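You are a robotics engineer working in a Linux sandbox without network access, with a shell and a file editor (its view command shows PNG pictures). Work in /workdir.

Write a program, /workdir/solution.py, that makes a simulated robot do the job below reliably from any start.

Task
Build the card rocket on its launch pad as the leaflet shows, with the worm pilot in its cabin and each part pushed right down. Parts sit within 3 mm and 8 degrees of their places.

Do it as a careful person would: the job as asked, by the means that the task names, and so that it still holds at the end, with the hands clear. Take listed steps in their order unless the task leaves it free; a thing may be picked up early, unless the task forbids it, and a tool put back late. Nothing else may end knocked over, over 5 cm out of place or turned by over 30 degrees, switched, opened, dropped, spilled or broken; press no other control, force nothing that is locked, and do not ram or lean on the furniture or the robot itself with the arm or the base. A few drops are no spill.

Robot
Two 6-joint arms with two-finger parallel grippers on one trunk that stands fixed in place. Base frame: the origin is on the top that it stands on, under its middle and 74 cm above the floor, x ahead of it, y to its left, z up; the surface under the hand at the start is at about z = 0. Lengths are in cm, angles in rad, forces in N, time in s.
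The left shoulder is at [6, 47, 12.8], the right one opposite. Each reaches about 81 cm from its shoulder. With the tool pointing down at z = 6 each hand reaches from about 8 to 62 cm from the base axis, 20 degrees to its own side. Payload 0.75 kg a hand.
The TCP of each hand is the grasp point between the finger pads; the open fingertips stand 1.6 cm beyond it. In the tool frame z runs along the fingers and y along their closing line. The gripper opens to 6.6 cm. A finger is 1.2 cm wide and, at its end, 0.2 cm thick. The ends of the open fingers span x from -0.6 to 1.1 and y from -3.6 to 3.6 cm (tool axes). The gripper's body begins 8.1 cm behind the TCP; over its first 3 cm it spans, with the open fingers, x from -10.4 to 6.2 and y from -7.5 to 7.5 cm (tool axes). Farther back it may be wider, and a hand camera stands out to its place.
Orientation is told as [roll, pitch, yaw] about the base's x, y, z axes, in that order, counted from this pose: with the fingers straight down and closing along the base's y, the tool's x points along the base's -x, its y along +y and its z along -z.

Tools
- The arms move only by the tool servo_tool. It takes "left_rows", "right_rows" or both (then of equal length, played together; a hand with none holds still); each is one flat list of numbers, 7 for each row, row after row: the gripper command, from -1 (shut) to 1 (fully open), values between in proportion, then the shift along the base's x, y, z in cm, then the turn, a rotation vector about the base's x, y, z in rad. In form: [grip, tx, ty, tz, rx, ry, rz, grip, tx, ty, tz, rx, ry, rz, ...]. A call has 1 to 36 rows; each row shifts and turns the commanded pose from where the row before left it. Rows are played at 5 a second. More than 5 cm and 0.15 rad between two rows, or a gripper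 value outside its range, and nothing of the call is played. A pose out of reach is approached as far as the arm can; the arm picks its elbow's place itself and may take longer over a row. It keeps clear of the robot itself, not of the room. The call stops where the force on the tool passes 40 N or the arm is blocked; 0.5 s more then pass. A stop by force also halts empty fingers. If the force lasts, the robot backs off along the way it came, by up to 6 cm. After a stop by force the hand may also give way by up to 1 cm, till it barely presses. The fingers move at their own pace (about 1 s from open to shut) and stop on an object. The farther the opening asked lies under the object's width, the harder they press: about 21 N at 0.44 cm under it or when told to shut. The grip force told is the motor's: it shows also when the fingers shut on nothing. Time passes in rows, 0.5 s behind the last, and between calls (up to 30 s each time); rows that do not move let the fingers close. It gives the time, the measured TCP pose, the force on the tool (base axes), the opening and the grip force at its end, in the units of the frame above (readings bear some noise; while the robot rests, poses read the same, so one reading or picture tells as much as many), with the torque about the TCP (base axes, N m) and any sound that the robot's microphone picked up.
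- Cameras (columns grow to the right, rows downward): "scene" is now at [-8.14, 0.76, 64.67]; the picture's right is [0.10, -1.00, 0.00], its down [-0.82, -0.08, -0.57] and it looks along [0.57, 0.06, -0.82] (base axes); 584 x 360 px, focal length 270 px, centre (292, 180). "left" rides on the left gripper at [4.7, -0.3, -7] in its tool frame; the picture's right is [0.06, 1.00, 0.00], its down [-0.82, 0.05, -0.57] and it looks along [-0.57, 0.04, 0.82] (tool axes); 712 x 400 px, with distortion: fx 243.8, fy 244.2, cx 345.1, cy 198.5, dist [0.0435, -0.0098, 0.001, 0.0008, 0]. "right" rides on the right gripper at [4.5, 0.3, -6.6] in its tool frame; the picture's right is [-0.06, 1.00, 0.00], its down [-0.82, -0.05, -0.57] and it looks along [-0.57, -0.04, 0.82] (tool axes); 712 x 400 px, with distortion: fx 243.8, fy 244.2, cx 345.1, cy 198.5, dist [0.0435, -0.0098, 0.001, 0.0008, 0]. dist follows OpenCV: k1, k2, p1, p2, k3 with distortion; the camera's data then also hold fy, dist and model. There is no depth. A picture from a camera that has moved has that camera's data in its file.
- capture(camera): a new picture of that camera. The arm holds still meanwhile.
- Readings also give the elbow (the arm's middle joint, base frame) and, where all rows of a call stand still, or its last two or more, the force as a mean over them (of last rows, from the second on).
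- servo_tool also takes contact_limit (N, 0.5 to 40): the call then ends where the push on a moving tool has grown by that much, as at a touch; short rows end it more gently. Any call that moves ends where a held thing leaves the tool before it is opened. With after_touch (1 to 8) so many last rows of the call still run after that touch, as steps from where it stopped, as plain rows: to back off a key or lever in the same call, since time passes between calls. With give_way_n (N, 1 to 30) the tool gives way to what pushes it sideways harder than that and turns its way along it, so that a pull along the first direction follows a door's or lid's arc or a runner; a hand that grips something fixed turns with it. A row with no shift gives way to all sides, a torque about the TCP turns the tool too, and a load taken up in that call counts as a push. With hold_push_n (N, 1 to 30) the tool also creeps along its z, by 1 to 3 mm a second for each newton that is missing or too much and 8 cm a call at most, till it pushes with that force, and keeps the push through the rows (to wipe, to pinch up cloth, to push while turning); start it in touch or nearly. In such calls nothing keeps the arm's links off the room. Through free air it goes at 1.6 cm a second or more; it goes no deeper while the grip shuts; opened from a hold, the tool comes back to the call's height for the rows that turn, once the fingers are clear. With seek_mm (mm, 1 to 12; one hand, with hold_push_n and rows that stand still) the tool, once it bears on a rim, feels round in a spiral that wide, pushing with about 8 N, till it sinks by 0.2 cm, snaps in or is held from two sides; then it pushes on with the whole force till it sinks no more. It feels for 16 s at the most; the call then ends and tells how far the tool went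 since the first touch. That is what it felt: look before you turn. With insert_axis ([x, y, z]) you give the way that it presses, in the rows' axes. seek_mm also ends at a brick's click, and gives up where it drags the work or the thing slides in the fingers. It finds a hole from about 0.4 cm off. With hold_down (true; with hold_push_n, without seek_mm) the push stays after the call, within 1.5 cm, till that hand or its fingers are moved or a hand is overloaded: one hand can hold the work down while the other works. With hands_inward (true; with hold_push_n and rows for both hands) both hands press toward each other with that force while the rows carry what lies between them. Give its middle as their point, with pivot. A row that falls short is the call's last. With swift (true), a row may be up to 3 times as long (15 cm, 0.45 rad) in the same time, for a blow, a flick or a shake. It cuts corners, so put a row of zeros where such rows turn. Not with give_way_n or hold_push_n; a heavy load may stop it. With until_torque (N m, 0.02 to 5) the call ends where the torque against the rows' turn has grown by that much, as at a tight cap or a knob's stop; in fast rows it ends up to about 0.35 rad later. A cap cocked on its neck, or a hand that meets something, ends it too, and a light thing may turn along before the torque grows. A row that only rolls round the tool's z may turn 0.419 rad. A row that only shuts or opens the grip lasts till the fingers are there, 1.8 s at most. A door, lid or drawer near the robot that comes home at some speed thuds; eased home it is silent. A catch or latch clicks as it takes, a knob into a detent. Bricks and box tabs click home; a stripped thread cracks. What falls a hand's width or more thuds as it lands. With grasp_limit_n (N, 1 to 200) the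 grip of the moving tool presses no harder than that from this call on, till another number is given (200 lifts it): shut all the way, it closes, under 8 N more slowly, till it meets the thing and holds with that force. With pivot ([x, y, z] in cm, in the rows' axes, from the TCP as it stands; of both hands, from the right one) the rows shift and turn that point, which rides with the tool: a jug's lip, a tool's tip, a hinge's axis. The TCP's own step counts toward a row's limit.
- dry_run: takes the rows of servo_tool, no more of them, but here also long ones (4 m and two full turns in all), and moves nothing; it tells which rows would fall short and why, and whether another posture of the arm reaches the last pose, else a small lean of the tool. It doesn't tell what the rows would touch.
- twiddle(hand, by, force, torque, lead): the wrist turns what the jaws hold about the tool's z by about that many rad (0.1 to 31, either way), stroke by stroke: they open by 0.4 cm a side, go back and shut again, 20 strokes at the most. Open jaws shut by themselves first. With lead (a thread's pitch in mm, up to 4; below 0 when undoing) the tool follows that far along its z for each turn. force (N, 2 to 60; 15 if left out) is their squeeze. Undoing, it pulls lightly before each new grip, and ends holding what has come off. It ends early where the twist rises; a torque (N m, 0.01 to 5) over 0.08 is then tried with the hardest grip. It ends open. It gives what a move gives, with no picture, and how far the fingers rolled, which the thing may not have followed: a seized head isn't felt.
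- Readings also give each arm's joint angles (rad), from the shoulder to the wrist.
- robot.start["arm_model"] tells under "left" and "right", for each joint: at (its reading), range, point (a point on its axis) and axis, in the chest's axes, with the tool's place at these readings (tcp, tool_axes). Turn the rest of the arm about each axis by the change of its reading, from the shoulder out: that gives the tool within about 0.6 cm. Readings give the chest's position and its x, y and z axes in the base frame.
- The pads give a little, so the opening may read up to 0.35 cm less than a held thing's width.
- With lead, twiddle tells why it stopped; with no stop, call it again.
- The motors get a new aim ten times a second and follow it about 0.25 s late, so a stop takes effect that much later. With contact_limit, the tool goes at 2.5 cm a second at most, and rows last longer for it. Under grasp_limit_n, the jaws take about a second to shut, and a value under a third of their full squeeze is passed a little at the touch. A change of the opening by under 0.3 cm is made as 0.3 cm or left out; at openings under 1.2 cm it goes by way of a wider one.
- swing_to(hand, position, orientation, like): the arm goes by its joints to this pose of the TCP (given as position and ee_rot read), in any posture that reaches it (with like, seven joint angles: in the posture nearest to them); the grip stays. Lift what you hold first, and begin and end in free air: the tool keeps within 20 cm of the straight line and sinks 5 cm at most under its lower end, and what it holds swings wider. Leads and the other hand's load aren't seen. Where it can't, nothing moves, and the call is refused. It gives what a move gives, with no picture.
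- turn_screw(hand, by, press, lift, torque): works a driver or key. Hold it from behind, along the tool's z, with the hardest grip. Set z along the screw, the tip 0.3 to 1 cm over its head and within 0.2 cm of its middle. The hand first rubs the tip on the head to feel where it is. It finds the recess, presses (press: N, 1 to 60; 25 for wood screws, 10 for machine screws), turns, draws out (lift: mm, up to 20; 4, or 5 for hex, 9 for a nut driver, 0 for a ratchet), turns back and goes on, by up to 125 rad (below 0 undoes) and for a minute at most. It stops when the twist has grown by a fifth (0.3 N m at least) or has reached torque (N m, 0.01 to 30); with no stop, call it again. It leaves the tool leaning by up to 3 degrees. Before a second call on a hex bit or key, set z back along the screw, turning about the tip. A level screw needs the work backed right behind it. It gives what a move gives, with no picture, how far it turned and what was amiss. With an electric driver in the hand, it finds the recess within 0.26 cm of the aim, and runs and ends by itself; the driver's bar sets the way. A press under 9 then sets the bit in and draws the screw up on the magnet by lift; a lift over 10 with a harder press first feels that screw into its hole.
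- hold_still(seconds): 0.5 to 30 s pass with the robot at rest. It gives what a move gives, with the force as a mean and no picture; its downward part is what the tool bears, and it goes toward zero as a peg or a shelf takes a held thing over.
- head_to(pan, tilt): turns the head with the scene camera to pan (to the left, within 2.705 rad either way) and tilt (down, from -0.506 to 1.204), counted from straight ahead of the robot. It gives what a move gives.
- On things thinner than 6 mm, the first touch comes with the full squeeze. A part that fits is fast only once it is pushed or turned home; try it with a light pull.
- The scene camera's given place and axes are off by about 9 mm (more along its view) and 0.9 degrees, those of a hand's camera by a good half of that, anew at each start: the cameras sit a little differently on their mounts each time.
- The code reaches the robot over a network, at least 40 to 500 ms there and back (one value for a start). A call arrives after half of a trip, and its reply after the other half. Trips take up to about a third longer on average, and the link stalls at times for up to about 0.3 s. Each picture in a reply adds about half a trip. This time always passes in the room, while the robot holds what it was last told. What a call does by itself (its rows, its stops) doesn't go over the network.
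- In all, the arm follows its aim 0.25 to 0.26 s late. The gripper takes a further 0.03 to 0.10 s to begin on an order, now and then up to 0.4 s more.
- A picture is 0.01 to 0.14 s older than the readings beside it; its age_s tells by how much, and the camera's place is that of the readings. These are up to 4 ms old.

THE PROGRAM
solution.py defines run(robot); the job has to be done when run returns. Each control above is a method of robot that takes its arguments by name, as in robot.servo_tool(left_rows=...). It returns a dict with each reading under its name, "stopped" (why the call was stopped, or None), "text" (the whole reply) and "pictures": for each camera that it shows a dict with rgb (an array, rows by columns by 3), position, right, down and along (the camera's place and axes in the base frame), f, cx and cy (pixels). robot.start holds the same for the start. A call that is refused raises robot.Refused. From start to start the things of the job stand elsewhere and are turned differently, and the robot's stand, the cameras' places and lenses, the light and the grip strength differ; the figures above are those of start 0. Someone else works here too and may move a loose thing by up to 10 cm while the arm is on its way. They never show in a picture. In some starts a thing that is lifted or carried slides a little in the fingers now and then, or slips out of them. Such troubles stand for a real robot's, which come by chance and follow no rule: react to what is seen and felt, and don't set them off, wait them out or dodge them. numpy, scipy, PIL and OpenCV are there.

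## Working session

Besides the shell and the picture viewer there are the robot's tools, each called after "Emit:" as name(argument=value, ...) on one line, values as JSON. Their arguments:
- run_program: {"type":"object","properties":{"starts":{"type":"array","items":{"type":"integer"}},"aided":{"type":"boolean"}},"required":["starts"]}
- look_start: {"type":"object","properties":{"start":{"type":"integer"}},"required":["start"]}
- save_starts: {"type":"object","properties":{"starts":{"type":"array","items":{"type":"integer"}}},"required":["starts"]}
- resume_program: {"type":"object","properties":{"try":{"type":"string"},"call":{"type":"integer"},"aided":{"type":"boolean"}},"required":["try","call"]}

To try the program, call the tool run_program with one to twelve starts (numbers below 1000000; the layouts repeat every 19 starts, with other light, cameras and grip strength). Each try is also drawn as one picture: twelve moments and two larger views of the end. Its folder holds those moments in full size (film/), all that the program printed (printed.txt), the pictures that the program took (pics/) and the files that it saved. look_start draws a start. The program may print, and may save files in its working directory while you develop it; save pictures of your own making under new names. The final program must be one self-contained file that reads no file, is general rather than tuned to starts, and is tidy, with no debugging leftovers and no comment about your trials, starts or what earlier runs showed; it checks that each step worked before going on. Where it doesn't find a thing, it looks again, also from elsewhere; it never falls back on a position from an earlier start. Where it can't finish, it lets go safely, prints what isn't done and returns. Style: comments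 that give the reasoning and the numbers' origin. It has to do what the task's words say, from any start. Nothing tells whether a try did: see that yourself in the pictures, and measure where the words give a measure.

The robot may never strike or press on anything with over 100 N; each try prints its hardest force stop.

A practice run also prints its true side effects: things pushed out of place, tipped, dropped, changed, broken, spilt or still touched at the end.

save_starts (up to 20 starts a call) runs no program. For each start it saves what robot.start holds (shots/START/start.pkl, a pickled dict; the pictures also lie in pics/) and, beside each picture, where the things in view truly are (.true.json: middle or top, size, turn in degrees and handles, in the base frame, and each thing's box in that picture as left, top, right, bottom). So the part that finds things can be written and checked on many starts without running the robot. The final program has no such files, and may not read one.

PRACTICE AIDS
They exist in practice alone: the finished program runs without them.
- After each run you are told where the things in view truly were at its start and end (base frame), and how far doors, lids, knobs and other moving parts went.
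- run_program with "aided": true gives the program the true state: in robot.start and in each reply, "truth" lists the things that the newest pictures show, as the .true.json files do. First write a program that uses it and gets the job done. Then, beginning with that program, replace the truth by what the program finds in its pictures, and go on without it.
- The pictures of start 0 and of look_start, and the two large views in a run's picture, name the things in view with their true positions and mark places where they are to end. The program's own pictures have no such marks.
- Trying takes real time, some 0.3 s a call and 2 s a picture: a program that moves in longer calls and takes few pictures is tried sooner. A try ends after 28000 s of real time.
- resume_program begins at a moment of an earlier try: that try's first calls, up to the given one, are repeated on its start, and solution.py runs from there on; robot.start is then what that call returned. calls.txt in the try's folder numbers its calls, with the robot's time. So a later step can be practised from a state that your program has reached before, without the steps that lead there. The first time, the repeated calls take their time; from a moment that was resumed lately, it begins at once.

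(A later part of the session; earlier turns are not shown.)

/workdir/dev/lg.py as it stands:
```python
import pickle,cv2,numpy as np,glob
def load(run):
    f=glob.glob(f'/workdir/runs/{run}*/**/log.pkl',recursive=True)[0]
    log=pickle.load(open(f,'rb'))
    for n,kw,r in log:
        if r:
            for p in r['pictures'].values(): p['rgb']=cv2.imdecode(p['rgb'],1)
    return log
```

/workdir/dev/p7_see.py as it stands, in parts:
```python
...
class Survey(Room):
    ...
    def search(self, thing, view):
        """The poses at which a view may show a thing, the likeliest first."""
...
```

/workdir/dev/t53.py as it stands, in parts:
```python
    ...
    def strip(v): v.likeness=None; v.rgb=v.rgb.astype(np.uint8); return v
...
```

```bash
cd /workdir/dev; cat > t94.py <<'E'
from kit import *
log=load(sys.argv[1]); a,b=int(sys.argv[2]),int(sys.argv[3]); side=sys.argv[4]; name=sys.argv[5]
for i in range(a,b):
    n,kw,r=log[i]
    t=[(t['centre'],t['yaw'],t['tilt']) for t in r.get('truth',[]) if t['name']==name]
    print(i+1,n,kw.get('camera',''),[k[:1] for k in kw if 'rows' in k],r.get('time'),r.get(side+'_position'),r.get(side+'_wrist_force'),r.get(side+'_opening'),t)
E
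python3 t94.py 033_start9535 156 178 left "slit tube"; echo; python3 t94.py 033_start9505 316 500 left "worm pilot" | grep -v "\[\]$" | cut -c1-200; sed -n 323,420p ../runs/033_start9505/out.txt | grep -v "measure\|there" | cut -c1-160
```

```text
157 capture left [] None None None None [([30.9, 12.1, 4.5], 167.0, 0)]
158 servo_tool  ['l'] 227.6 [30.94, 13.76, 13.82] [-3.0, 2.0, -0.8] 6.61 [([30.9, 12.1, 4.5], 167.0, 0)]
159 servo_tool  ['l'] 229.7 [29.37, 12.93, 13.5] [4.4, -7.1, 0.6] 6.61 [([30.9, 12.1, 4.5], 167.0, 0)]
160 capture left [] None None None None [([30.9, 12.1, 4.5], 167.0, 0)]
161 servo_tool  ['l'] 231.7 [30.23, 11.86, 9.8] [0.3, -0.1, 10.6] 6.57 [([25.9, 11.4, 4.6], 167.0, 4)]
162 servo_tool  ['l'] 233.1 [31.03, 11.1, 9.49] [-1.0, 2.2, 14.8] 6.57 [([26.3, 11.0, 4.8], 168.0, 14)]
163 servo_tool  ['l'] 234.0 [30.91, 11.2, 9.45] [6.1, -7.4, 20.2] 6.57 [([26.3, 11.0, 4.8], 168.0, 13)]
164 servo_tool  ['l'] 234.9 [30.69, 11.48, 9.4] [7.9, -7.0, 22.9] 6.57 [([26.2, 11.2, 4.7], 168.0, 11)]
165 servo_tool  ['l'] 235.8 [30.65, 11.52, 9.36] [8.9, -7.4, 25.8] 6.57 [([26.1, 11.2, 4.7], 168.0, 11)]
166 servo_tool  ['l'] 236.8 [30.73, 11.45, 9.32] [9.8, -7.5, 28.2] 6.57 [([26.2, 11.1, 4.7], 168.0, 12)]
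167 servo_tool  ['l'] 237.7 [30.7, 11.46, 9.28] [10.8, -8.8, 29.4] 6.57 [([26.1, 11.1, 4.7], 169.0, 12)]
168 servo_tool  ['l'] 238.6 [30.52, 11.52, 9.3] [10.7, -8.4, 32.3] 6.57 [([26.1, 11.1, 4.7], 169.0, 12)]
169 servo_tool  ['l'] 239.5 [30.57, 11.42, 9.21] [10.8, -7.9, 34.3] 6.57 [([26.1, 11.1, 4.7], 169.0, 13)]
170 servo_tool  ['l'] 240.4 [30.55, 11.43, 9.16] [12.6, -10.6, 35.9] 6.57 [([26.1, 11.1, 4.7], 169.0, 13)]
171 servo_tool  ['l'] 241.5 [30.73, 11.24, 9.45] [-0.2, 1.9, 3.7] 6.61 [([26.1, 10.9, 4.9], 170.0, 16)]
172 servo_tool  ['l'] 242.8 [30.74, 11.21, 9.5] [-0.3, 1.1, 3.5] 6.61 [([26.1, 10.9, 5.0], 170.0, 16)]
173 servo_tool  ['l'] 244.1 [30.05, 11.76, 10.92] [1.0, -1.2, -4.0] 6.61 [([25.4, 11.8, 4.5], 165.0, 0)]
174 servo_tool  ['l'] 245.4 [29.51, 12.45, 12.64] [0.6, -0.6, -5.6] 6.61 [([25.4, 11.8, 4.5], 165.0, 0)]
175 servo_tool  ['r'] 246.7 [29.5, 12.41, 12.7] [0.8, -1.2, -5.8] 6.61 [([25.4, 11.8, 4.5], 165.0, 0)]
176 servo_tool  ['l'] 249.2 [28.73, 32.37, 25.03] [1.4, -1.1, -4.5] 6.61 [([25.4, 11.8, 4.5], 165.0, 0)]
177 capture scene [] None None None None [([25.4, 11.8, 4.5], 165.0, 0)]
178 servo_tool  ['l'] 251.2 [28.74, 32.36, 25.11] [1.9, -1.9, -3.0] 6.61 [([25.4, 11.8, 4.5], 165.0, 0)]

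317 capture left [] None None None None [([37.5, -2.6, 15.4], 159.0, 0)]
318 servo_tool  ['r'] 433.2 [31.06, 4.85, 23.26] [-1.2, 1.1, 0.6] 6.56 [([37.5, -2.6, 15.5], 159.0, 0)]
319 servo_tool  ['r'] 435.3 [31.06, 4.84, 23.25] [-1.7, 1.2, 0.5] 6.56 [([37.5, -2.6, 15.5], 159.0, 0)]
320 capture right [] None None None None [([37.5, -2.6, 15.5], 159.0, 0)]
321 capture left [] None None None None [([37.5, -2.6, 15.5], 159.0, 0)]
322 servo_tool  ['l'] 440.1 [28.6, 32.25, 25.25] [5.2, -4.4, 1.6] 6.56 [([37.5, -2.6, 15.5], 159.0, 0)]
323 servo_tool  ['r'] 445.1 [28.43, 32.38, 25.23] [4.2, -3.9, 0.8] 6.56 [([37.5, -2.6, 15.5], 159.0, 0)]
324 capture scene [] None None None None [([37.5, -2.6, 15.5], 159.0, 0)]
325 servo_tool  ['l'] 446.7 [28.42, 32.4, 25.23] [3.5, -2.9, 0.4] 6.56 [([37.5, -2.6, 15.5], 159.0, 0)]
326 servo_tool  ['l'] 450.5 [17.95, 21.08, 14.64] [-0.6, -0.5, 4.2] 6.56 [([37.5, -2.6, 15.5], 159.0, 0)]
327 capture left [] None None None None [([37.5, -2.6, 15.5], 159.0, 0)]
328 servo_tool  ['l'] 455.4 [23.41, 23.05, 14.38] [-3.0, 4.0, -0.2] 6.56 [([37.5, -2.6, 15.5], 159.0, 0)]
329 capture left [] None None None None [([37.5, -2.6, 15.5], 159.0, 0)]
330 servo_tool  ['l'] 458.0 [23.52, 22.97, 14.46] [-2.9, 2.3, 0.2] 6.56 [([37.5, -2.6, 15.5], 159.0, 0)]
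331 servo_tool  ['l'] 460.1 [22.33, 22.94, 12.87] [4.7, -5.9, 1.3] 6.56 [([37.5, -2.6, 15.5], 159.0, 0)]
332 capture left [] None None None None [([37.5, -2.6, 15.5], 159.0, 0)]
333 servo_tool  ['l'] 462.0 [22.3, 22.96, 12.85] [4.8, -7.2, 1.8] 6.56 [([37.5, -2.6, 15.5], 159.0, 0)]
334 servo_tool  ['r'] 463.3 [22.28, 22.98, 12.84] [4.6, -5.4, 0.2] 6.56 [([37.5, -2.6, 15.5], 159.0, 0)]
335 servo_tool  ['l'] 465.4 [28.48, 31.84, 23.72] [-4.9, 2.9, -4.9] 6.56 [([37.5, -2.6, 15.5], 159.0, 0)]
336 capture scene [] None None None None [([37.5, -2.6, 15.5], 159.0, 0)]
337 servo_tool  ['l'] 468.3 [28.52, 31.89, 23.84] [-4.9, 2.6, -4.9] 6.56 [([37.5, -2.6, 15.5], 159.0, 0)]
338 servo_tool  ['l'] 471.5 [24.71, 16.02, 16.11] [0.4, -3.0, 4.7] 6.56 [([37.5, -2.6, 15.5], 159.0, 0)]
339 capture left [] None None None None [([37.5, -2.6, 15.5], 159.0, 0)]
340 servo_tool  ['l'] 476.2 [30.13, 18.3, 13.06] [-5.1, 4.6, -0.8] 6.56 [([37.5, -2.6, 15.5], 159.0, 0)]
341 capture left [] None None None None [([37.5, -2.6, 15.5], 159.0, 0)]
342 servo_tool  ['l'] 478.8 [30.23, 18.23, 13.13] [-4.3, 3.4, 0.7] 6.56 [([37.5, -2.6, 15.5], 159.0, 0)]
343 servo_tool  ['l'] 480.1 [30.46, 19.3, 13.49] [6.1, -5.9, 0.9] 6.56 [([37.5, -2.6, 15.5], 159.0, 0)]
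344 capture left [] None None None None [([37.5, -2.6, 15.5], 159.0, 0)]
345 servo_tool  ['l'] 482.0 [31.02, 17.51, 9.47] [0.5, 1.1, 3.9] 6.56 [([37.5, -2.6, 15.5], 159.0, 0)]
346 servo_tool  ['l'] 483.3 [31.06, 16.79, 8.35] [-4.7, 6.4, 0.9] 6.56 [([37.5, -2.6, 15.5], 159.0, 0)]
347 servo_tool  ['l'] 484.2 [31.18, 16.48, 8.02] [-6.5, 4.1, 0.8] 6.56 [([37.5, -2.6, 15.5], 159.0, 0)]
348 servo_tool  ['l'] 485.1 [31.3, 16.5, 7.92] [-3.9, 3.3, 2.0] 6.56 [([37.5, -2.6, 15.5], 159.0, 0)]
349 servo_tool  ['l'] 486.0 [31.42, 16.44, 7.95] [-1.1, -0.1, 3.1] 6.56 [([37.5, -2.6, 15.5], 159.0, 0)]
350 servo_tool  ['l'] 486.9 [31.38, 16.52, 7.77] [2.3, -2.3, 3.0] 6.56 [([37.5, -2.6, 15.5], 159.0, 0)]
351 servo_tool  ['l'] 487.8 [31.24, 16.66, 7.58] [2.8, -2.2, 3.7] 6.56 [([37.5, -2.6, 15.5], 159.0, 0)]
352 servo_tool  ['l'] 490.3 [31.25, 16.75, 7.5] [0.2, -0.7, 0.6] 4.61 [([37.5, -2.6, 15.5], 159.0, 0)]
353 servo_tool  ['l'] 492.0 [31.27, 16.74, 10.51] [0.9, -0.6, -6.4] 4.58 [([37.5, -2.6, 15.5], 159.0, 0)]
354 capture left [] None None None None [([37.5, -2.6, 15.5], 159.0, 0)]
355 servo_tool  ['l'] 498.2 [37.65, -3.64, 26.34] [1.5, -0.6, 2.8] 4.58 [([37.5, -2.6, 15.5], 159.0, 0)]
356 capture left [] None None None None [([37.5, -2.6, 15.5], 159.0, 0)]
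357 servo_tool  ['r'] 500.1 [37.55, -3.62, 26.02] [2.3, -1.7, 3.1] 4.58 [([37.5, -2.6, 15.5], 159.0, 0)]
358 servo_tool  ['r'] 502.9 [37.55, -3.63, 25.89] [0.2, -1.1, 2.9] 4.58 [([37.5, -2.6, 15.5], 159.0, 0)]
359 capture left [] None None None None [([37.5, -2.6, 15.5], 159.0, 0)]
360 capture right [] None None None None [([37.5, -2.6, 15.5], 159.0, 0)]
361 servo_tool  ['l'] 508.6 [36.92, -3.01, 22.02] [8.3, -14.9, 4.2] 4.58 [([37.5, -2.6, 15.5], 159.0, 0)]
362 servo_tool  ['l'] 509.5 [37.02, -3.05, 21.94] [8.6, -13.5, 4.8] 4.58 [([37.5, -2.6, 15.5], 159.0, 0)]
363 servo_tool  ['l'] 510.4 [37.05, -3.05, 21.94] [4.5, -8.0, 1.5] 4.58 [([37.5, -2.6, 15.5], 159.0, 0)]
364 servo_tool  ['l'] 511.4 [37.1, -3.1, 21.96] [3.2, -6.9, 2.1] 4.58 [([37.5, -2.6, 15.5], 159.0, 0)]
365 servo_tool  ['l'] 512.2 [37.14, -3.14, 21.81] [6.5, -10.8, 4.1] 4.58 [([37.5, -2.6, 15.5], 159.0, 0)]
366 servo_tool  ['l'] 513.2 [37.15, -3.03, 21.14] [8.3, -12.5, 4.3] 4.58 [([37.5, -2.6, 15.5], 159.0, 0)]
367 servo_tool  ['l'] 514.1 [37.15, -3.0, 21.11] [-1.6, 0.2, -3.0] 4.58 [([37.5, -2.6, 15.5], 159.0, 0)]
368 servo_tool  ['l'] 515.0 [37.15, -3.01, 21.16] [0.3, 0.7, -4.0] 4.58 [([37.5, -2.6, 15.5], 159.0, 0)]
369 servo_tool  ['l'] 516.1 [37.08, -3.05, 21.25] [-2.0, 4.0, -5.0] 4.58 [([37.5, -2.6, 15.5], 159.0, 0)]
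370 capture left [] None None None None [([37.5, -2.6, 15.5], 159.0, 0)]
371 capture right [] None None None None [([37.5, -2.6, 15.5], 159.0, 0)]
372 servo_tool  ['l'] 521.3 [37.19, -3.17, 20.91] [7.4, -12.3, 4.8] 4.61 [([37.5, -2.6, 15.5], 159.0, 0)]
373 servo_tool  ['l'] 522.2 [37.07, -2.96, 20.95] [8.4, -12.7, 6.5] 4.61 [([37.4, -2.4, 15.5], 159.0, 2)]
374 servo_tool  ['l'] 525.7 [36.92, -2.86, 20.78] [0.2, 0.4, -2.7] 4.58 [([37.5, -2.5, 15.5], 159.0, 0)]
375 servo_tool  ['l'] 526.7 [36.96, -2.92, 20.85] [6.5, -7.9, 3.9] 4.58 [([37.5, -2.5, 15.5], 159.0, 0)]
376 servo_tool  ['l'] 527.6 [36.95, -2.94, 20.58] [7.6, -11.7, 7.4] 4.61 [([37.5, -2.5, 15.4], 159.0, 0)]
377 servo_tool  ['l'] 528.5 [36.96, -2.93, 20.41] [7.2, -11.2, 7.2] 4.61 [([37.5, -2.5, 15.4], 159.0, 0)]
378 servo_tool  ['l'] 529.4 [36.95, -2.94, 20.28] [7.3, -11.6, 7.6] 4.61 [([37.5, -2.5, 15.5], 159.0, 0)]
379 servo_tool  ['l'] 530.3 [36.93, -2.93, 20.12] [6.5, -11.3, 8.4] 4.61 [([37.5, -2.5, 15.4], 159.0, 0)]
380 servo_tool  ['l'] 531.3 [36.93, -2.93, 19.81] [6.0, -10.8, 8.3] 4.7 [([37.5, -2.5, 15.4], 159.0, 0)]
381 servo_tool  ['l'] 532.2 [36.83, -2.78, 19.82] [-4.7, 7.4, -2.2] 4.7 [([37.4, -2.4, 15.5], 159.0, 1)]
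382 servo_tool  ['l'] 533.1 [36.84, -2.78, 19.84] [-3.5, 4.0, 0.1] 4.7 [([37.4, -2.4, 15.5], 159.0, 1)]
383 servo_tool  ['l'] 534.0 [36.9, -2.86, 19.87] [2.2, -3.4, 3.5] 4.7 [([37.4, -2.4, 15.5], 159.0, 1)]
384 servo_tool  ['l'] 534.9 [36.95, -2.93, 19.83] [1.8, -2.9, 5.4] 4.7 [([37.5, -2.5, 15.5], 159.0, 0)]
385 servo_tool  ['l'] 535.8 [36.94, -2.93, 19.83] [-7.4, 9.5, -4.2] 4.7 [([37.5, -2.5, 15.5], 159.0, 0)]
386 capture left [] None None None None [([37.5, -2.5, 15.5], 159.0, 0)]
387 capture right [] None None None None [([37.5, -2.5, 15.5], 159.0, 0)]
388 servo_tool  ['l'] 541.9 [37.03, -2.98, 19.79] [1.2, -2.7, 4.2] 6.59 [([37.6, -2.5, 15.5], 159.0, 0)]
389 servo_tool  ['l'] 543.9 [36.11, -0.17, 24.67] [-0.2, -1.0, -5.8] 6.59 [([37.6, -2.5, 15.5], 159.0, 0)]
390 capture left [] None None None None [([37.6, -2.5, 15.5], 159.0, 0)]
391 capture right [] None None None None [([37.6, -2.5, 15.5], 159.0, 0)]
392 servo_tool  ['l'] 548.4 [28.53, 32.39, 25.86] [6.3, -3.8, 4.0] 6.59 [([37.6, -2.5, 15.5], 159.0, 0)]
393 servo_tool  ['r'] 550.9 [28.43, 32.51, 25.82] [5.1, -4.9, 2.2] 6.59 [([37.6, -2.5, 15.5], 159.0, 0)]
394 capture scene [] None None None None [([37.6, -2.5, 15.5], 159.0, 0)]
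395 servo_tool  ['r'] 552.6 [28.41, 32.54, 25.8] [4.9, -4.7, 1.2] 6.59 [([37.6, -2.5, 15.5], 159.0, 0)]
396 servo_tool  ['r'] 555.5 [28.36, 32.58, 25.76] [3.9, -2.7, 1.6] 6.59 [([37.6, -2.5, 15.5], 159.0, 0)]
397 capture right [] None None None None [([37.6, -2.5, 15.5], 159.0, 0)]
398 servo_tool  ['r'] 560.0 [28.32, 32.62, 25.76] [3.6, -3.0, 0.6] 6.59 [([37.6, -2.5, 15.5], 159.0, 0)]
399 capture right [] None None None None [([37.6, -2.5, 15.5], 159.0, 0)]
400 servo_tool  ['r'] 561.9 [28.32, 32.62, 25.76] [3.4, -1.7, 1.1] 6.59 [([37.6, -2.5, 15.5], 159.0, 0)]
401 servo_tool  ['r'] 563.6 [28.31, 32.63, 25.76] [3.4, -1.9, 0.2] 6.59 [([37.6, -2.5, 15.5], 159.0, 0)]
402 capture right [] None None None None [([37.6, -2.5, 15.5], 159.0, 0)]
403 servo_tool  ['r'] 565.6 [28.3, 32.65, 25.77] [3.2, -2.6, 1.2] 6.59 [([37.6, -2.5, 15.5], 159.0, 0)]
404 servo_tool  ['r'] 566.7 [28.29, 32.65, 25.77] [2.8, -1.4, 0.6] 6.59 [([37.6, -2.5, 15.5], 159.0, 0)]
405 servo_tool  ['r'] 567.6 [28.29, 32.66, 25.78] [3.0, -2.1, 0.8] 6.59 [([37.6, -2.5, 15.5], 159.0, 0)]
406 servo_tool  ['r'] 568.5 [28.29, 32.66, 25.78] [3.2, -1.7, 1.4] 6.59 [([37.6, -2.5, 15.5], 159.0, 0)]
407 servo_tool  ['r'] 569.4 [28.28, 32.67, 25.79] [2.5, -2.2, 0.8] 6.59 [([37.6, -2.5, 15.5], 159.0, 0)]
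408 servo_tool  ['r'] 570.3 [28.28, 32.67, 25.79] [2.4, -1.5, 0.7] 6.59 [([37.6, -2.5, 15.5], 159.0, 0)]
409 servo_tool  ['r'] 571.3 [28.28, 32.67, 25.79] [2.6, -2.0, 0.3] 6.59 [([37.6, -2.5, 15.5], 159.0, 0)]
410 servo_tool  ['r'] 572.2 [28.28, 32.69, 25.81] [2.8, -1.6, 0.9] 6.59 [([37.6, -2.5, 15.5], 159.0, 0)]
411 servo_tool  ['r'] 573.1 [28.28, 32.69, 25.81] [2.7, -1.5, 0.2] 6.59 [([37.6, -2.5, 15.5], 159.0, 0)]
412 servo_tool  ['r'] 574.0 [28.28, 32.7, 25.82] [2.7, -1.6, 0.1] 6.59 [([37.6, -2.5, 15.5], 159.0, 0)]
413 servo_tool  ['r'] 576.5 [28.27, 32.71, 25.83] [2.3, -1.7, 0.3] 6.59 [([37.6, -2.5, 15.5], 159.0, 0)]
414 servo_tool  ['r'] 578.2 [28.27, 32.71, 25.83] [2.6, -1.9, 0.2] 6.59 [([37.6, -2.5, 15.5], 159.0, 0)]
415 capture right [] None None None None [([37.6, -2.5, 15.5], 159.0, 0)]
416 servo_tool  ['r'] 583.8 [28.25, 32.73, 25.86] [1.7, -1.1, -0.2] 6.59 [([37.6, -2.5, 15.5], 159.0, 0)]
417 capture right [] None None None None [([37.6, -2.5, 15.5], 159.0, 0)]
418 servo_tool  ['l'] 585.4 [28.25, 32.73, 25.86] [1.2, -0.9, 0.4] 6.59 [([37.6, -2.5, 15.5], 159.0, 0)]
419 servo_tool  ['l'] 588.2 [35.4, 7.32, 27.64] [-5.7, 6.4, -3.5] 6.59 [([37.6, -2.5, 15.5], 159.0, 0)]
420 capture right [] None None None None [([37.6, -2.5, 15.5], 159.0, 0)]
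421 capture left [] None None None None [([37.6, -2.5, 15.5], 159.0, 0)]
422 servo_tool  ['r'] 594.6 [35.48, 7.09, 27.86] [-4.5, 4.0, -1.4] 6.59 [([37.6, -2.5, 15.5], 159.0, 0)]
423 servo_tool  ['r'] 595.5 [35.49, 7.07, 27.87] [-3.5, 4.0, -1.4] 6.59 [([37.6, -2.5, 15.5], 159.0, 0)]
424 servo_tool  ['r'] 596.4 [35.49, 7.06, 27.88] [-3.3, 3.1, -0.8] 6.59 [([37.6, -2.5, 15.5], 159.0, 0)]
425 servo_tool  ['r'] 597.3 [35.5, 7.05, 27.88] [-3.4, 3.9, -0.9] 6.59 [([37.6, -2.5, 15.5], 159.0, 0)]
426 capture right [] None None None None [([37.6, -2.5, 15.5], 159.0, 0)]
427 capture left [] None None None None [([37.6, -2.5, 15.5], 159.0, 0)]
428 servo_tool  ['r'] 603.4 [35.5, 7.0, 27.87] [-1.9, 3.3, 1.0] 6.59 [([37.6, -2.5, 15.5], 159.0, 0)]
429 servo_tool  ['r'] 604.3 [35.5, 6.99, 27.87] [-2.2, 2.7, 0.0] 6.59 [([37.6, -2.5, 15.5], 159.0, 0)]
430 servo_tool  ['r'] 605.2 [35.5, 6.99, 27.87] [-1.9, 1.6, 0.9] 6.59 [([37.6, -2.5, 15.5], 159.0, 0)]
431 servo_tool  ['r'] 606.2 [35.51, 6.98, 27.87] [-2.1, 3.0, 0.6] 6.59 [([37.6, -2.5, 15.5], 159.0, 0)]
432 servo_tool  ['r'] 607.1 [35.51, 6.97, 27.86] [-1.5, 2.3, -0.1] 6.59 [([37.6, -2.5, 15.5], 159.0, 0)]
433 servo_tool  ['r'] 608.0 [35.51, 6.97, 27.86] [-1.7, 1.8, 0.6] 6.59 [([37.6, -2.5, 15.5], 159.0, 0)]
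434 servo_tool  ['r'] 608.9 [35.51, 6.96, 27.86] [-1.1, 1.3, -0.4] 6.59 [([37.6, -2.5, 15.5], 159.0, 0)]
435 servo_tool  ['r'] 609.8 [35.51, 6.96, 27.85] [-1.0, 1.5, -0.1] 6.59 [([37.6, -2.5, 15.5], 159.0, 0)]
436 servo_tool  ['r'] 610.7 [35.52, 6.95, 27.85] [-1.2, 1.1, -0.1] 6.59 [([37.5, -2.5, 15.5], 159.0, 0)]
437 servo_tool  ['r'] 611.6 [35.52, 6.95, 27.84] [-1.1, 2.1, -0.1] 6.59 [([37.5, -2.5, 15.5], 159.0, 0)]
438 servo_tool  ['r'] 612.5 [35.52, 6.95, 27.84] [-2.2, 1.7, 0.0] 6.59 [([37.5, -2.6, 15.5], 159.0, 0)]
439 servo_tool  ['r'] 613.4 [35.51, 6.94, 27.82] [-1.9, 2.0, 0.2] 6.59 [([37.6, -2.5, 15.5], 159.0, 0)]
440 capture right [] None None None None [([37.5, -2.5, 15.5], 159.0, 0)]
441 capture left [] None None None None [([37.5, -2.5, 15.5], 159.0, 0)]
442 servo_tool  ['r'] 620.3 [35.52, 6.92, 27.79] [-0.9, 1.0, 0.4] 6.59 [([37.5, -2.5, 15.5], 159.0, 0)]
443 servo_tool  ['r'] 622.4 [35.52, 6.91, 27.77] [-1.3, 0.5, 0.7] 6.59 [([37.5, -2.5, 15.5], 159.0, 0)]
444 capture right [] None None None None [([37.5, -2.5, 15.5], 159.0, 0)]
445 capture left [] None None None None [([37.5, -2.5, 15.5], 159.0, 0)]
446 servo_tool  ['r'] 626.9 [35.55, 6.92, 27.74] [-1.2, 1.4, 0.4] 6.59 [([37.5, -2.5, 15.5], 159.0, 0)]
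447 servo_tool  ['r'] 628.6 [35.55, 6.92, 27.73] [-1.2, 0.7, 0.7] 6.59 [([37.5, -2.5, 15.5], 159.0, 0)]
448 servo_tool  ['r'] 630.4 [35.55, 6.92, 27.72] [-0.4, 1.2, -0.3] 6.59 [([37.5, -2.5, 15.5], 159.0, 0)]
449 servo_tool  ['r'] 631.2 [35.55, 6.91, 27.72] [-0.8, 1.1, -0.1] 6.59 [([37.5, -2.5, 15.5], 159.0, 0)]
450 servo_tool  ['r'] 632.2 [35.55, 6.91, 27.72] [-0.7, 1.0, 0.2] 6.59 [([37.5, -2.5, 15.5], 159.0, 0)]
451 servo_tool  ['r'] 633.1 [35.55, 6.91, 27.71] [-0.2, 1.8, 0.2] 6.59 [([37.5, -2.5, 15.5], 159.0, 0)]
452 servo_tool  ['r'] 634.0 [35.55, 6.91, 27.71] [-0.2, 0.9, 0.1] 6.59 [([37.5, -2.5, 15.5], 159.0, 0)]
453 servo_tool  ['r'] 634.9 [35.55, 6.91, 27.7] [-0.1, 0.5, 0.6] 6.59 [([37.5, -2.5, 15.5], 159.0, 0)]
454 servo_tool  ['r'] 635.8 [35.55, 6.91, 27.7] [-1.4, 1.0, 0.8] 6.59 [([37.5, -2.5, 15.5], 159.0, 0)]
455 servo_tool  ['r'] 636.7 [35.55, 6.9, 27.69] [-1.3, 0.4, 0.0] 6.59 [([37.5, -2.5, 15.5], 159.0, 0)]
456 servo_tool  ['r'] 637.6 [35.55, 6.9, 27.69] [-0.5, 0.8, 0.4] 6.59 [([37.5, -2.5, 15.4], 159.0, 0)]
457 servo_tool  ['r'] 638.5 [35.55, 6.9, 27.69] [0.1, 1.4, 0.9] 6.59 [([37.6, -2.5, 15.4], 159.0, 0)]
458 servo_tool  ['r'] 639.5 [35.52, 6.87, 27.71] [-1.1, 0.3, -0.4] 6.59 [([37.6, -2.5, 15.5], 159.0, 0)]
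459 servo_tool  ['r'] 640.4 [35.52, 6.87, 27.71] [-0.5, 0.7, 0.2] 6.59 [([37.6, -2.4, 15.5], 159.0, 1)]
460 servo_tool  ['r'] 641.3 [35.52, 6.87, 27.7] [0.0, 0.4, 0.3] 6.59 [([37.6, -2.4, 15.5], 159.0, 1)]
461 servo_tool  ['r'] 642.2 [35.52, 6.87, 27.7] [-0.4, 0.2, 0.5] 6.59 [([37.6, -2.4, 15.5], 159.0, 1)]
462 servo_tool  ['r'] 643.2 [35.52, 6.87, 27.7] [-1.6, 0.2, -0.3] 6.59 [([37.6, -2.5, 15.5], 159.0, 0)]
463 servo_tool  ['r'] 644.1 [35.52, 6.86, 27.69] [0.0, -0.5, 0.0] 6.59 [([37.6, -2.4, 15.5], 159.0, 1)]
464 servo_tool  ['r'] 645.0 [35.52, 6.86, 27.69] [-0.8, 1.6, -0.1] 6.59 [([37.7, -2.3, 15.5], 159.0, 2)]
465 servo_tool  ['r'] 645.9 [35.52, 6.86, 27.69] [-0.9, 0.0, 0.2] 6.59 [([37.7, -2.2, 15.6], 159.0, 3)]
466 servo_tool  ['r'] 646.9 [35.52, 6.86, 27.68] [-1.2, 0.0, 0.1] 6.59 [([38.0, -1.7, 15.7], 159.0, 8)]
467 servo_tool  ['r'] 647.8 [35.52, 6.86, 27.68] [-0.5, 1.0, -0.1] 6.59 [([38.1, -1.6, 15.8], 159.0, 10)]
468 servo_tool  ['r'] 648.7 [35.52, 6.86, 27.68] [-0.7, 0.5, 0.5] 6.59 [([38.1, -1.5, 15.8], 159.0, 11)]
469 servo_tool  ['r'] 649.6 [35.52, 6.86, 27.67] [-0.2, -0.2, 1.0] 6.59 [([38.1, -1.5, 15.8], 158.0, 12)]
470 servo_tool  ['r'] 651.3 [35.52, 6.86, 27.67] [-0.3, -0.4, 0.6] 6.59 [([37.6, -2.5, 15.5], 156.0, 0)]
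471 servo_tool  ['r'] 653.6 [35.53, 6.86, 27.66] [0.3, 0.2, -0.3] 6.59 [([37.6, -2.5, 15.5], 156.0, 0)]
472 servo_tool  ['r'] 654.7 [35.53, 6.85, 27.66] [0.3, 0.5, -0.1] 6.59 [([37.6, -2.5, 15.5], 156.0, 0)]
473 servo_tool  ['r'] 656.0 [35.56, 6.86, 27.65] [-0.4, -0.3, 0.3] 6.59 [([37.6, -2.5, 15.5], 156.0, 0)]
474 capture right [] None None None None [([37.6, -2.5, 15.5], 156.0, 0)]
475 capture left [] None None None None [([37.6, -2.5, 15.5], 156.0, 0)]
476 servo_tool  ['r'] 660.4 [35.56, 6.86, 27.64] [-0.8, -0.2, 0.4] 6.59 [([37.6, -2.5, 15.5], 156.0, 0)]
477 servo_tool  ['r'] 661.3 [35.56, 6.86, 27.64] [-0.5, 0.1, 0.3] 6.59 [([37.6, -2.5, 15.5], 156.0, 0)]
478 servo_tool  ['r'] 663.2 [35.56, 6.86, 27.63] [-0.4, 0.6, 0.5] 6.59 [([37.6, -2.5, 15.5], 156.0, 0)]
479 servo_tool  ['r'] 664.1 [35.56, 6.86, 27.63] [0.2, 0.8, -0.2] 6.59 [([37.6, -2.5, 15.5], 156.0, 0)]
480 servo_tool  ['r'] 665.0 [35.56, 6.86, 27.63] [-1.1, 0.2, 0.7] 6.59 [([37.6, -2.5, 15.5], 156.0, 0)]
481 servo_tool  ['r'] 666.0 [35.56, 6.86, 27.63] [0.2, 0.5, -0.1] 6.59 [([37.6, -2.5, 15.5], 156.0, 0)]
482 servo_tool  ['r'] 666.9 [35.56, 6.86, 27.62] [0.1, 0.3, -0.4] 6.59 [([37.6, -2.5, 15.5], 156.0, 0)]
483 servo_tool  ['r'] 667.8 [35.56, 6.85, 27.62] [-0.5, 0.1, -0.1] 6.59 [([37.6, -2.5, 15.5], 156.0, 0)]
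484 servo_tool  ['r'] 668.7 [35.56, 6.85, 27.62] [0.3, 0.9, 0.6] 6.59 [([37.6, -2.5, 15.5], 156.0, 0)]
485 servo_tool  ['r'] 669.6 [35.56, 6.85, 27.62] [-0.3, 0.3, 0.0] 6.59 [([37.6, -2.4, 15.5], 156.0, 0)]
486 servo_tool  ['r'] 670.5 [35.56, 6.85, 27.62] [-1.1, 0.7, -0.2] 6.59 [([37.7, -2.4, 15.5], 156.0, 0)]
487 servo_tool  ['r'] 672.0 [35.56, 6.85, 27.61] [-0.7, -0.1, -0.5] 6.59 [([37.8, -2.3, 15.5], 155.0, 1)]
488 servo_tool  ['r'] 672.9 [35.56, 6.85, 27.61] [0.4, 1.4, 0.9] 6.59 [([37.9, -2.0, 15.6], 155.0, 4)]
489 servo_tool  ['r'] 673.8 [35.56, 6.85, 27.61] [-0.6, 0.8, -0.2] 6.59 [([38.0, -1.9, 15.7], 155.0, 7)]
490 servo_tool  ['r'] 674.8 [35.57, 6.85, 27.61] [-0.3, -0.4, 0.7] 6.59 [([38.1, -1.8, 15.7], 155.0, 8)]
491 servo_tool  ['r'] 675.7 [35.57, 6.85, 27.61] [0.2, 0.2, 0.3] 6.59 [([38.1, -1.7, 15.8], 155.0, 9)]
492 servo_tool  ['r'] 676.6 [35.57, 6.85, 27.6] [-0.2, 0.3, -0.4] 6.59 [([38.1, -1.7, 15.8], 155.0, 9)]
493 servo_tool  ['r'] 678.3 [35.57, 6.85, 27.6] [-0.6, 0.2, 0.4] 6.59 [([37.6, -2.5, 15.5], 154.0, 0)]
494 servo_tool  ['r'] 680.4 [35.57, 6.85, 27.6] [-0.9, 0.2, 0.3] 6.59 [([37.6, -2.5, 15.5], 154.0, 0)]
495 servo_tool  ['r'] 681.5 [35.57, 6.85, 27.6] [-0.2, 0.1, -0.4] 6.59 [([37.6, -2.5, 15.5], 154.0, 0)]
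496 servo_tool  ['r'] 682.8 [35.57, 6.84, 27.58] [0.1, 0.0, -0.6] 6.59 [([37.6, -2.5, 15.5], 154.0, 0)]
497 capture right [] None None None None [([37.6, -2.5, 15.5], 154.0, 0)]
498 capture left [] None None None None [([37.6, -2.5, 15.5], 154.0, 0)]
499 servo_tool  ['l'] 687.0 [28.62, 32.01, 25.66] [5.9, -4.6, 3.6] 6.59 [([37.6, -2.5, 15.5], 154.0, 0)]
500 servo_tool  ['r'] 690.2 [28.56, 32.16, 25.58] [5.2, -3.6, 2.0] 6.59 [([37.6, -2.5, 15.5], 154.0, 0)]
[321] placed worm pilot [-0.029  0.054 -0.032] 0.335 -1.44 [([-0.1, -0.1, 0.01], -1.0, 0)]
[327] inspect cabin tube 0.896 [24.263 21.601  4.122] 0.179
[329] inspect cabin tube 0.896 [24.232 21.545  4.111] 0.216
[329] spin cabin tube 106.886 [68, 56, 40, 35, 49, 53, 45, 43, 42, 46, 66, 75, 108, 162, 103, 83]
[329] plan cabin tube left 0.189 put [ 0.322 -0.356 -0.878] [-0.589  0.651 -0.479] at [37.851 -2.316 13.   ]
[332] hover 0.009 [ 0.006 -0.004  0.011 -0.001 -0.    -0.024]
[332]   raised in run > build > attempt > advance > pick
[332] TROUBLE the cabin tube is no longer where it was
[336]   spot cabin tube [33.  19.   3.3] 0.917 [30.977 17.008  5.008]
[336]   spot cabin tube [53.  21.   3.3] 0.552 [53.769 17.498  3.157]
[336]   spot cabin tube [60.  22.   2.4] 0.264 [60.906 18.87   4.12 ]
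[336]   spot cabin tube [ 59.  -25.    2.4] 0.232 [ 60.43  -21.927   4.074]
[336]   spot cabin tube [42.  45.   2.4] 0.508 [44.883 49.503  3.069]
[336]   spot cabin tube [47.  45.   2.4] 0.589 [48.749 46.484  2.569]
[339] inspect cabin tube 0.915 [31.338 17.2    4.137] 0.257
[341] inspect cabin tube 0.919 [31.347 17.111  4.107] 0.189
[341] spin cabin tube 81.23 [66, 43, 34, 27, 43, 58, 32, 16, 30, 43, 45, 63, 121, 125, 91, 75]
[341] plan cabin tube left 0.206 put [ 0.173 -0.447 -0.878] [-0.316  0.819 -0.479] at [37.851 -2.316 13.   ]
[344] hover 0.853 [-0.021  0.091  0.009  0.002 -0.002 -0.042]
[351] settled [ 0.007 -0.028  0.198] [-0.    -0.005  0.009]
[352] took [ 0.001 -0.122  0.281] 4.61
[354] in hand cabin tube 0.688 [ 0.022 -0.004  0.138] [-0.007 -0.005 -0.002] 4.58
[356] in hand cabin tube 0.72 [0.008 0.009 0.026] [-0.004  0.007 -0.005] 4.58
[360] slide cabin tube [ 0.023  0.005 -0.058] [-0.    -0.001 -0.   ]
[360] off [-0.662  0.587 -6.521] [-0.001  0.006 -0.023]
[369] settled [ 0.043 -0.039  0.444] [-0.005 -0.01   0.005]
[371] slide cabin tube [ 0.006 -0.008  0.012] [0.006 0.005 0.001]
[371] off [ 0.043  0.033 -1.392] [-0.01  -0.017  0.01 ]
[372] push 0 [-0.15   0.188 -1.041] [-0.004 -0.006  0.007] [  7.4 -12.3   4.8]
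[373] push 1 [-0.055  0.014 -1.079] [ 0.002 -0.002  0.004] [  8.4 -12.7   6.5]
[374] push 9 [ 0.091 -0.107 -0.908] [-0.001 -0.001  0.01 ] [ 0.2  0.4 -2.7]
[375] push 0 [ 0.032 -0.021 -0.977] [0.003 0.002 0.009] [ 6.5 -7.9  3.9]
[376] push 0 [ 0.047  0.002 -0.705] [0.004 0.001 0.007] [  7.6 -11.7   7.4]
[377] push 0 [ 0.016  0.011 -0.532] [0.007 0.003 0.006] [  7.2 -11.2   7.2]
[378] push 0 [ 0.015  0.042 -0.405] [0.01  0.005 0.007] [  7.3 -11.6   7.6]
[379] push 0 [ 0.019  0.04  -0.243] [0.012 0.006 0.006] [  6.5 -11.3   8.4]
[380] push 0 [0.025 0.049 0.065] [0.014 0.006 0.005] [  6.  -10.8   8.3]
[381] push 0 [ 0.156 -0.155  0.049] [0.004 0.003 0.014] [-4.7  7.4 -2.2]
[382] push 0 [ 0.144 -0.152  0.028] [0.004 0.003 0.014] [-3.5  4.   0.1]
[383] push 0 [ 0.055 -0.054 -0.   ] [0.008 0.007 0.014] [ 2.2 -3.4  3.5]
[384] push 1 [-0.013  0.034  0.046] [0.011 0.009 0.013] [ 1.8 -2.9  5.4]
[387] slide cabin tube [ 0.036  0.003 -0.102] [ 0.     0.015 -0.001]
[387] off [ 0.061 -0.077  0.039] [-0.002  0.004  0.012]
[391] placed cabin tube [ 0.008  0.008 -0.011] 0.268 -0.633 [([-0.1, 0.0, -0.0], -271.0, 0)]
[397] inspect nose cone 0.943 [ 42.603 -20.36    4.36 ] 1.814
[399] inspect nose cone 0.944 [ 42.528 -20.31    4.403] 1.16
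[399] plan nose cone right 0.401 put [ 0.186  0.23  -0.955] [-0.602 -0.742 -0.296] at [37.853 -2.019 18.2  ]
[402] hover 0.875 [ 0.037 -0.054 -0.046  0.001  0.006  0.   ]
[412] settled [ 0.07  -0.036  0.34 ] [-0.006 -0.001  0.006]
[413] took [-0.021 -0.02   0.353] 4.67
[415] in hand nose cone 0.882 [-0.112 -0.017  0.267] [-0.003  0.024  0.001] 4.67
[417] in hand nose cone 0.89 [-0.047  0.004  0.065] [-0.002  0.056  0.   ] 4.67
[421] slide nose cone [ 0.059  0.007 -0.088] [ 0.    -0.093  0.   ]
[421] off [-0.744 -0.263 -2.533] [ 0.008  0.009 -0.   ]
[425] settled [-0.035  0.032 -0.01 ] [-0.01  -0.006  0.001]
```

```bash
cd /workdir; awk '/^\[(42[6-9]|4[3-9][0-9])\]/' runs/033_start9505/out.txt | grep -v "measure\|there" | cut -c1-150; grep -n "LOG" dev/p9_job.py dev/p5_arm.py | cut -c1-170
```

```text
[427] slide nose cone [0.001 0.003 0.002] [-0.001 -0.005  0.   ]
[427] off [-0.028  0.035 -2.005] [-0.015 -0.003  0.001]
[428] push 0 [ 0.012  0.2   -2.125] [-0.011 -0.004 -0.005] [-4.2 -5.9 -5.7]
[429] push 0 [ 0.018  0.182 -2.159] [-0.011 -0.001 -0.006] [-1.5 -1.7 -2.5]
[430] push 0 [-0.024 -0.029 -2.203] [-0.018  0.003 -0.006] [0.8 0.6 1.1]
[431] push 0 [-0.01  -0.013 -2.386] [-0.013  0.011 -0.007] [ -7.6 -12.5  -7. ]
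[432] push 0 [-0.012 -0.016 -2.393] [-0.012  0.012 -0.008] [-4.5 -6.5 -3.6]
[433] push 0 [ 0.096  0.056 -1.951] [ 0.003  0.001 -0.008] [ -7.5 -12.7  -8.1]
[434] push 0 [ 0.027 -0.034 -1.805] [-0.     0.002 -0.008] [3.  4.7 4.7]
[435] push 0 [ 0.025 -0.058 -1.222] [ 0.003 -0.    -0.009] [3.5 5.5 4.7]
[436] push 0 [ 0.033  0.015 -0.697] [ 0.008 -0.004 -0.008] [4.  8.  4.5]
[437] push 0 [ 0.005 -0.016 -0.224] [ 0.009 -0.005 -0.008] [4.9 8.3 5.9]
[438] push 1 [ 0.034 -0.04   0.162] [ 0.009 -0.006 -0.009] [ 6.6 12.2  9.9]
[441] slide nose cone [ 0.106 -0.024 -0.127] [ 0.004 -0.014 -0.001]
[441] off [0.005 0.024 0.123] [-0.004  0.009 -0.001]
[445] placed nose cone [-0.047  0.008 -0.056] 1.162 0.0 [([-0.1, 0.1, 0.0], -1.0, 0)]
[452] settled [ 0.025 -0.052  0.814] [ 0.008 -0.001 -0.003]
[453] push 0 [ 0.045  0.005 -2.47 ] [ 0.013 -0.004 -0.002] [6.4 9.7 4.7]
[454] push 0 [ 0.072 -0.149 -1.772] [ 0.009 -0.005 -0.009] [ 7.2 11.2  5.6]
[455] push 0 [-0.013 -0.07  -1.494] [ 0.006 -0.004 -0.008] [ 7.2 11.7  4.8]
[456] push 0 [ 0.026  0.028 -1.39 ] [ 0.004 -0.002 -0.006] [ 7.1 10.1  6.3]
[457] push 1 [ 0.01   0.029 -1.34 ] [-0.     0.001 -0.006] [7.  9.9 6. ]
[458] push 2 [ 0.007  0.055 -1.325] [-0.005  0.004 -0.005] [6.4 9.6 7.7]
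[459] push 3 [ 0.015  0.062 -1.259] [-0.009  0.007 -0.004] [6.8 8.4 7.8]
[460] push 4 [-0.003  0.079 -1.21 ] [-0.014  0.009 -0.003] [5.9 8.3 9.8]
[461] push 4 [-0.001  0.129 -1.202] [-0.011  0.012 -0.011] [0.5 0.6 2.3]
[462] push 0 [ 0.112  0.303 -1.12 ] [-0.001  0.006 -0.011] [-5.9 -8.7  0. ]
[463] push 0 [ 0.153  0.251 -1.124] [-0.003  0.004 -0.011] [-0.3 -0.5  4.4]
[464] push 1 [ 0.064  0.165 -1.098] [-0.007  0.006 -0.011] [-0.2 -0.3  5.5]
[465] push 2 [-0.015  0.049 -1.072] [-0.012  0.01  -0.01 ] [0.7 2.1 7.1]
[466] push 0 [-0.059  0.038 -0.323] [-0.001  0.002 -0.01 ] [-1.9 -2.5  0.5]
[467] push 0 [0.041 0.1   0.185] [ 0.008 -0.005 -0.011] [2.5 2.3 4.5]
[468] push 0 [0.045 0.123 0.574] [ 0.01  -0.006 -0.01 ] [2.4 3.2 4.3]
[475] placed nose cone [ 0.017 -0.018 -0.023] 1.179 0.0 [([0.0, 0.0, 0.0], -2.0, 0)]
[482] settled [-0.008 -0.066  0.72 ] [ 0.006 -0.008  0.004]
[483] push 0 [-0.038  0.007 -2.434] [ 0.009 -0.011 -0.001] [5.3 9.1 6.1]
[484] push 0 [-0.079 -0.017 -1.623] [ 0.011 -0.013  0.   ] [ 7.8 11.3  4.8]
[485] push 0 [-0.089  0.026 -1.51 ] [-0.    -0.003  0.002] [ 8.1 10.2  5.8]
[486] push 1 [-0.106  0.013 -1.502] [-0.005 -0.001  0.003] [ 6.7 10.1  6.3]
[487] push 0 [-0.104  0.146 -1.263] [-0.008  0.008  0.002] [6.2 8.5 5.3]
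[488] push 0 [-0.108  0.112 -1.022] [-0.008  0.008  0.002] [5.2 8.7 5.1]
[489] push 0 [-0.075  0.122 -0.641] [-0.008  0.008  0.003] [5.9 8.4 3.7]
[490] push 0 [ 0.025  0.13  -0.141] [-0.005  0.004  0.004] [6.8 8.9 3.8]
[491] push 1 [-0.001  0.089 -0.062] [-0.008  0.007  0.004] [6.5 8.5 5.3]
[498] placed nose cone [ 0.021  0.009 -0.02 ] 1.428 0.0 [([0.1, 0.1, 0.0], 1.0, 0)]
dev/p9_job.py:37:        LOG('in hand', part.name, share, apply(now, part.pinch * Z) - apply(held, part.pinch * Z), gap(held, now)[3:], arm.opening)
dev/p9_job.py:54:        LOG('hover', fit.found(body, view), gap(part.pose, fit.pose(body)))
dev/p9_job.py:64:        LOG('took', arm.miss(take, PINCH), arm.opening)
dev/p9_job.py:88:        LOG('aside', part.name, arm.side, plan[0], 'put', (place @ grasp)[:3, 2], (place @ grasp)[:3, 0], 'at', place[:3, 3], place[:3, 2])
dev/p9_job.py:138:            LOG('measure', *['%.2f/%d' % (fit.found(b, v), len(fit.hits(b, v))) for b in (pad, top, body) for v in views], 'pad', gap(self.pad.pose, fit
dev/p9_job.py:164:        LOG('slide', part.name, apply(arm.load[1], part.pinch * Z) - apply(held, part.pinch * Z), gap(held, arm.load[1])[3:])
dev/p9_job.py:182:            LOG('off', miss, gap(arm.tool, goal)[3:])
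dev/p9_job.py:209:        LOG('placed', part.name, apply(off, part.middle) - part.middle, math.degrees(tilt_of(off)), math.degrees(spun), TRUE(self, part))
dev/p9_job.py:264:        LOG('plan', part.name, arm.side, plan[0], 'put', (place @ grasp)[:3, 2], (place @ grasp)[:3, 0], 'at', place[:3, 3])
dev/p9_job.py:288:            LOG('TROUBLE', trouble)
dev/p5_arm.py:259:        LOG('settled', self.miss(goal, point), gap(self.tool, goal)[3:])
dev/p5_arm.py:288:            LOG('push', blocks, miss, gap(self.tool, goal)[3:], self.force)
dev/p5_arm.py:293:                LOG('push', 9, self.miss(goal, point), gap(self.tool, goal)[3:], self.force)
```

```bash
cd /workdir; python3 - <<'E'
import glob,re
for f in sorted(glob.glob('runs/02[5-9]_*/out.txt')+glob.glob('runs/03*/out.txt')):
    L=[l.strip() for l in open(f) if ' placed ' in l]
    names=[re.search(r'placed ([a-z ]+) \[',l).group(1) for l in L]
    for i,l in enumerate(L):
        if (i+1<len(L) and names[i+1]==names[i]) or (i and names[i-1]==names[i]): print(f[5:-8],l[:120])
E
```

```text
025_start1008 [469] placed nose cone [ 0.008 -0.016 -0.058] 1.525 -0.0 [([-0.1, 0.0, 0.0], -163.0, 0)]
025_start1008 [491] placed nose cone [ 0.024  0.014 -0.039] 0.873 0.0 [([-0.1, 0.1, 0.0], -164.0, 0)]
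025_start1009 [539] placed nose cone [-0.034 -0.007 -0.029] 1.152 -0.0 [([0.0, 0.1, 0.0], 198.0, 0)]
025_start1009 [570] placed nose cone [-0.023  0.02   0.01 ] 0.56 0.0 [([0.1, 0.1, 0.0], 204.0, 0)]
025_start1014 [417] placed nose cone [ 0.019 -0.043 -0.029] 1.256 -0.0 [([0.1, 0.1, 0.0], 1.0, 0)]
025_start1014 [444] placed nose cone [ 0.054 -0.012 -0.009] 0.908 -0.0 [([0.2, 0.1, 0.0], -5.0, 0)]
026_start1002 [362] placed cabin tube [ 0.026 -0.017  0.21 ] 0.47 -0.603 [([0.0, 0.0, 0.2], -91.0, 0)]
026_start1002 [382] placed cabin tube [ 0.029  0.003 -0.009] 0.248 -0.088 [([0.0, 0.0, -0.0], -91.0, 0)]
026_start1005 [453] placed nose cone [-0.021 -0.078 -0.082] 2.009 -0.0 [([0.1, 0.0, 0.0], -5.0, 0)]
026_start1005 [486] placed nose cone [-0.024 -0.007  0.007] 0.55 0.0 [([0.1, -0.1, 0.0], -2.0, 0)]
026_start1009 [503] placed nose cone [-0.01   0.031 -0.049] 1.304 -0.0 [([0.1, -0.1, 0.0], 195.0, 0)]
026_start1009 [531] placed nose cone [-0.001 -0.001  0.031] 0.586 -0.0 [([0.2, 0.0, 0.0], 192.0, 0)]
028_start15 [585] placed nose cone [ 0.029  0.017 -0.064] 1.173 -0.0 [([0.1, 0.1, 0.0], 194.0, 0)]
028_start15 [613] placed nose cone [-0.001  0.039 -0.031] 0.563 -0.0 [([0.1, 0.1, 0.0], 195.0, 0)]
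029_start1901 [419] placed nose cone [ 0.015  0.007 -0.067] 1.95 -0.0 [([-0.1, 0.1, 0.0], -163.0, 0)]
029_start1901 [442] placed nose cone [-0.038  0.049 -0.049] 1.257 0.0 [([0.0, 0.1, 0.0], -159.0, 0)]
029_start1901 [467] placed nose cone [-0.03   0.069 -0.061] 1.547 0.0 [([0.0, 0.1, 0.0], -153.0, 0)]
029_start1903 [438] placed nose cone [ 0.001 -0.028 -0.014] 1.065 -0.0 [([0.0, -0.1, 0.0], 156.0, 0)]
029_start1903 [473] placed nose cone [ 0.045 -0.049 -0.006] 1.153 0.0 [([0.1, 0.0, 0.0], 160.0, 0)]
029_start1903 [507] placed nose cone [ 0.055 -0.008  0.011] 0.827 -0.0 [([0.1, 0.0, 0.0], 160.0, 0)]
029_start1904 [449] placed nose cone [ 0.001  0.019 -0.055] 1.397 -0.0 [([-0.2, -0.1, 0.0], 66.0, 0)]
029_start1904 [478] placed nose cone [-0.051  0.01  -0.072] 1.882 0.0 [([-0.1, 0.0, 0.0], 64.0, 0)]
029_start1904 [512] placed nose cone [-0.044  0.013 -0.047] 1.458 -0.0 [([0.0, 0.1, 0.0], 61.0, 0)]
029_start1906 [367] placed cabin tube [0.009 0.032 0.373] 0.843 -0.17 [([0.0, 0.1, 0.4], 180.0, 1)]
029_start1906 [388] placed cabin tube [ 0.    -0.017  0.001] 0.236 -0.168 [([0.0, 0.1, -0.0], 180.0, 0)]
029_start1906 [438] placed nose cone [ 0.013 -0.049 -0.026] 1.196 -0.0 [([-0.1, 0.0, 0.0], 1.0, 0)]
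029_start1906 [466] placed nose cone [-0.008  0.01   0.01 ] 0.622 -0.0 [([0.1, 0.2, 0.0], -2.0, 0)]
031_start3817 [482] placed nose cone [ 0.029  0.018 -0.016] 1.061 -0.0 [([0.0, -0.1, 0.0], -137.0, 0)]
031_start3817 [506] placed nose cone [ 0.012  0.036 -0.005] 0.762 -0.0 [([0.0, 0.0, 0.0], -135.0, 0)]
032_start7601 [432] placed nose cone [ 0.009 -0.044 -0.08 ] 3.036 -0.0 [([-0.1, 0.0, 0.0], -165.0, 0)]
032_start7601 [453] placed nose cone [0.002 0.009 0.004] 0.611 0.0 [([0.0, 0.0, 0.0], -163.0, 0)]
032_start7616 [419] placed nose cone [ 0.03  -0.001 -0.068] 1.473 0.0 [([-0.1, -0.1, 0.0], -118.0, 0)]
032_start7616 [440] placed nose cone [ 0.018 -0.001 -0.05 ] 1.1 0.0 [([-0.1, -0.1, 0.0], -119.0, 0)]
032_start7616 [467] placed nose cone [-0.001  0.028 -0.029] 0.874 -0.0 [([0.1, 0.0, 0.0], -121.0, 0)]
033_start9501 [450] placed nose cone [-0.001 -0.027 -0.064] 1.228 -0.0 [([0.0, 0.0, 0.0], -164.0, 0)]
033_start9501 [469] placed nose cone [ 0.003 -0.019 -0.042] 1.028 0.0 [([0.0, 0.0, 0.0], -164.0, 0)]
033_start9505 [445] placed nose cone [-0.047  0.008 -0.056] 1.162 0.0 [([-0.1, 0.1, 0.0], -1.0, 0)]
033_start9505 [475] placed nose cone [ 0.017 -0.018 -0.023] 1.179 0.0 [([0.0, 0.0, 0.0], -2.0, 0)]
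033_start9505 [498] placed nose cone [ 0.021  0.009 -0.02 ] 1.428 0.0 [([0.1, 0.1, 0.0], 1.0, 0)]
033_start9516 [452] placed nose cone [ 0.032  0.013 -0.047] 1.41 -0.0 [([0.0, -0.1, 0.0], -116.0, 0)]
033_start9516 [484] placed nose cone [-0.023  0.008 -0.001] 0.538 -0.0 [([0.0, 0.0, 0.0], -108.0, 0)]
033_start9535 [470] placed nose cone [ 0.041  0.022 -0.016] 1.116 0.0 [([-0.1, -0.1, 0.0], -118.0, 0)]
033_start9535 [494] placed nose cone [ 0.026  0.041 -0.018] 1.169 0.0 [([0.0, -0.1, 0.0], -117.0, 0)]
033_start9535 [532] placed nose cone [-0.013  0.064  0.004] 0.76 0.0 [([0.0, 0.1, 0.0], -112.0, 0)]
```

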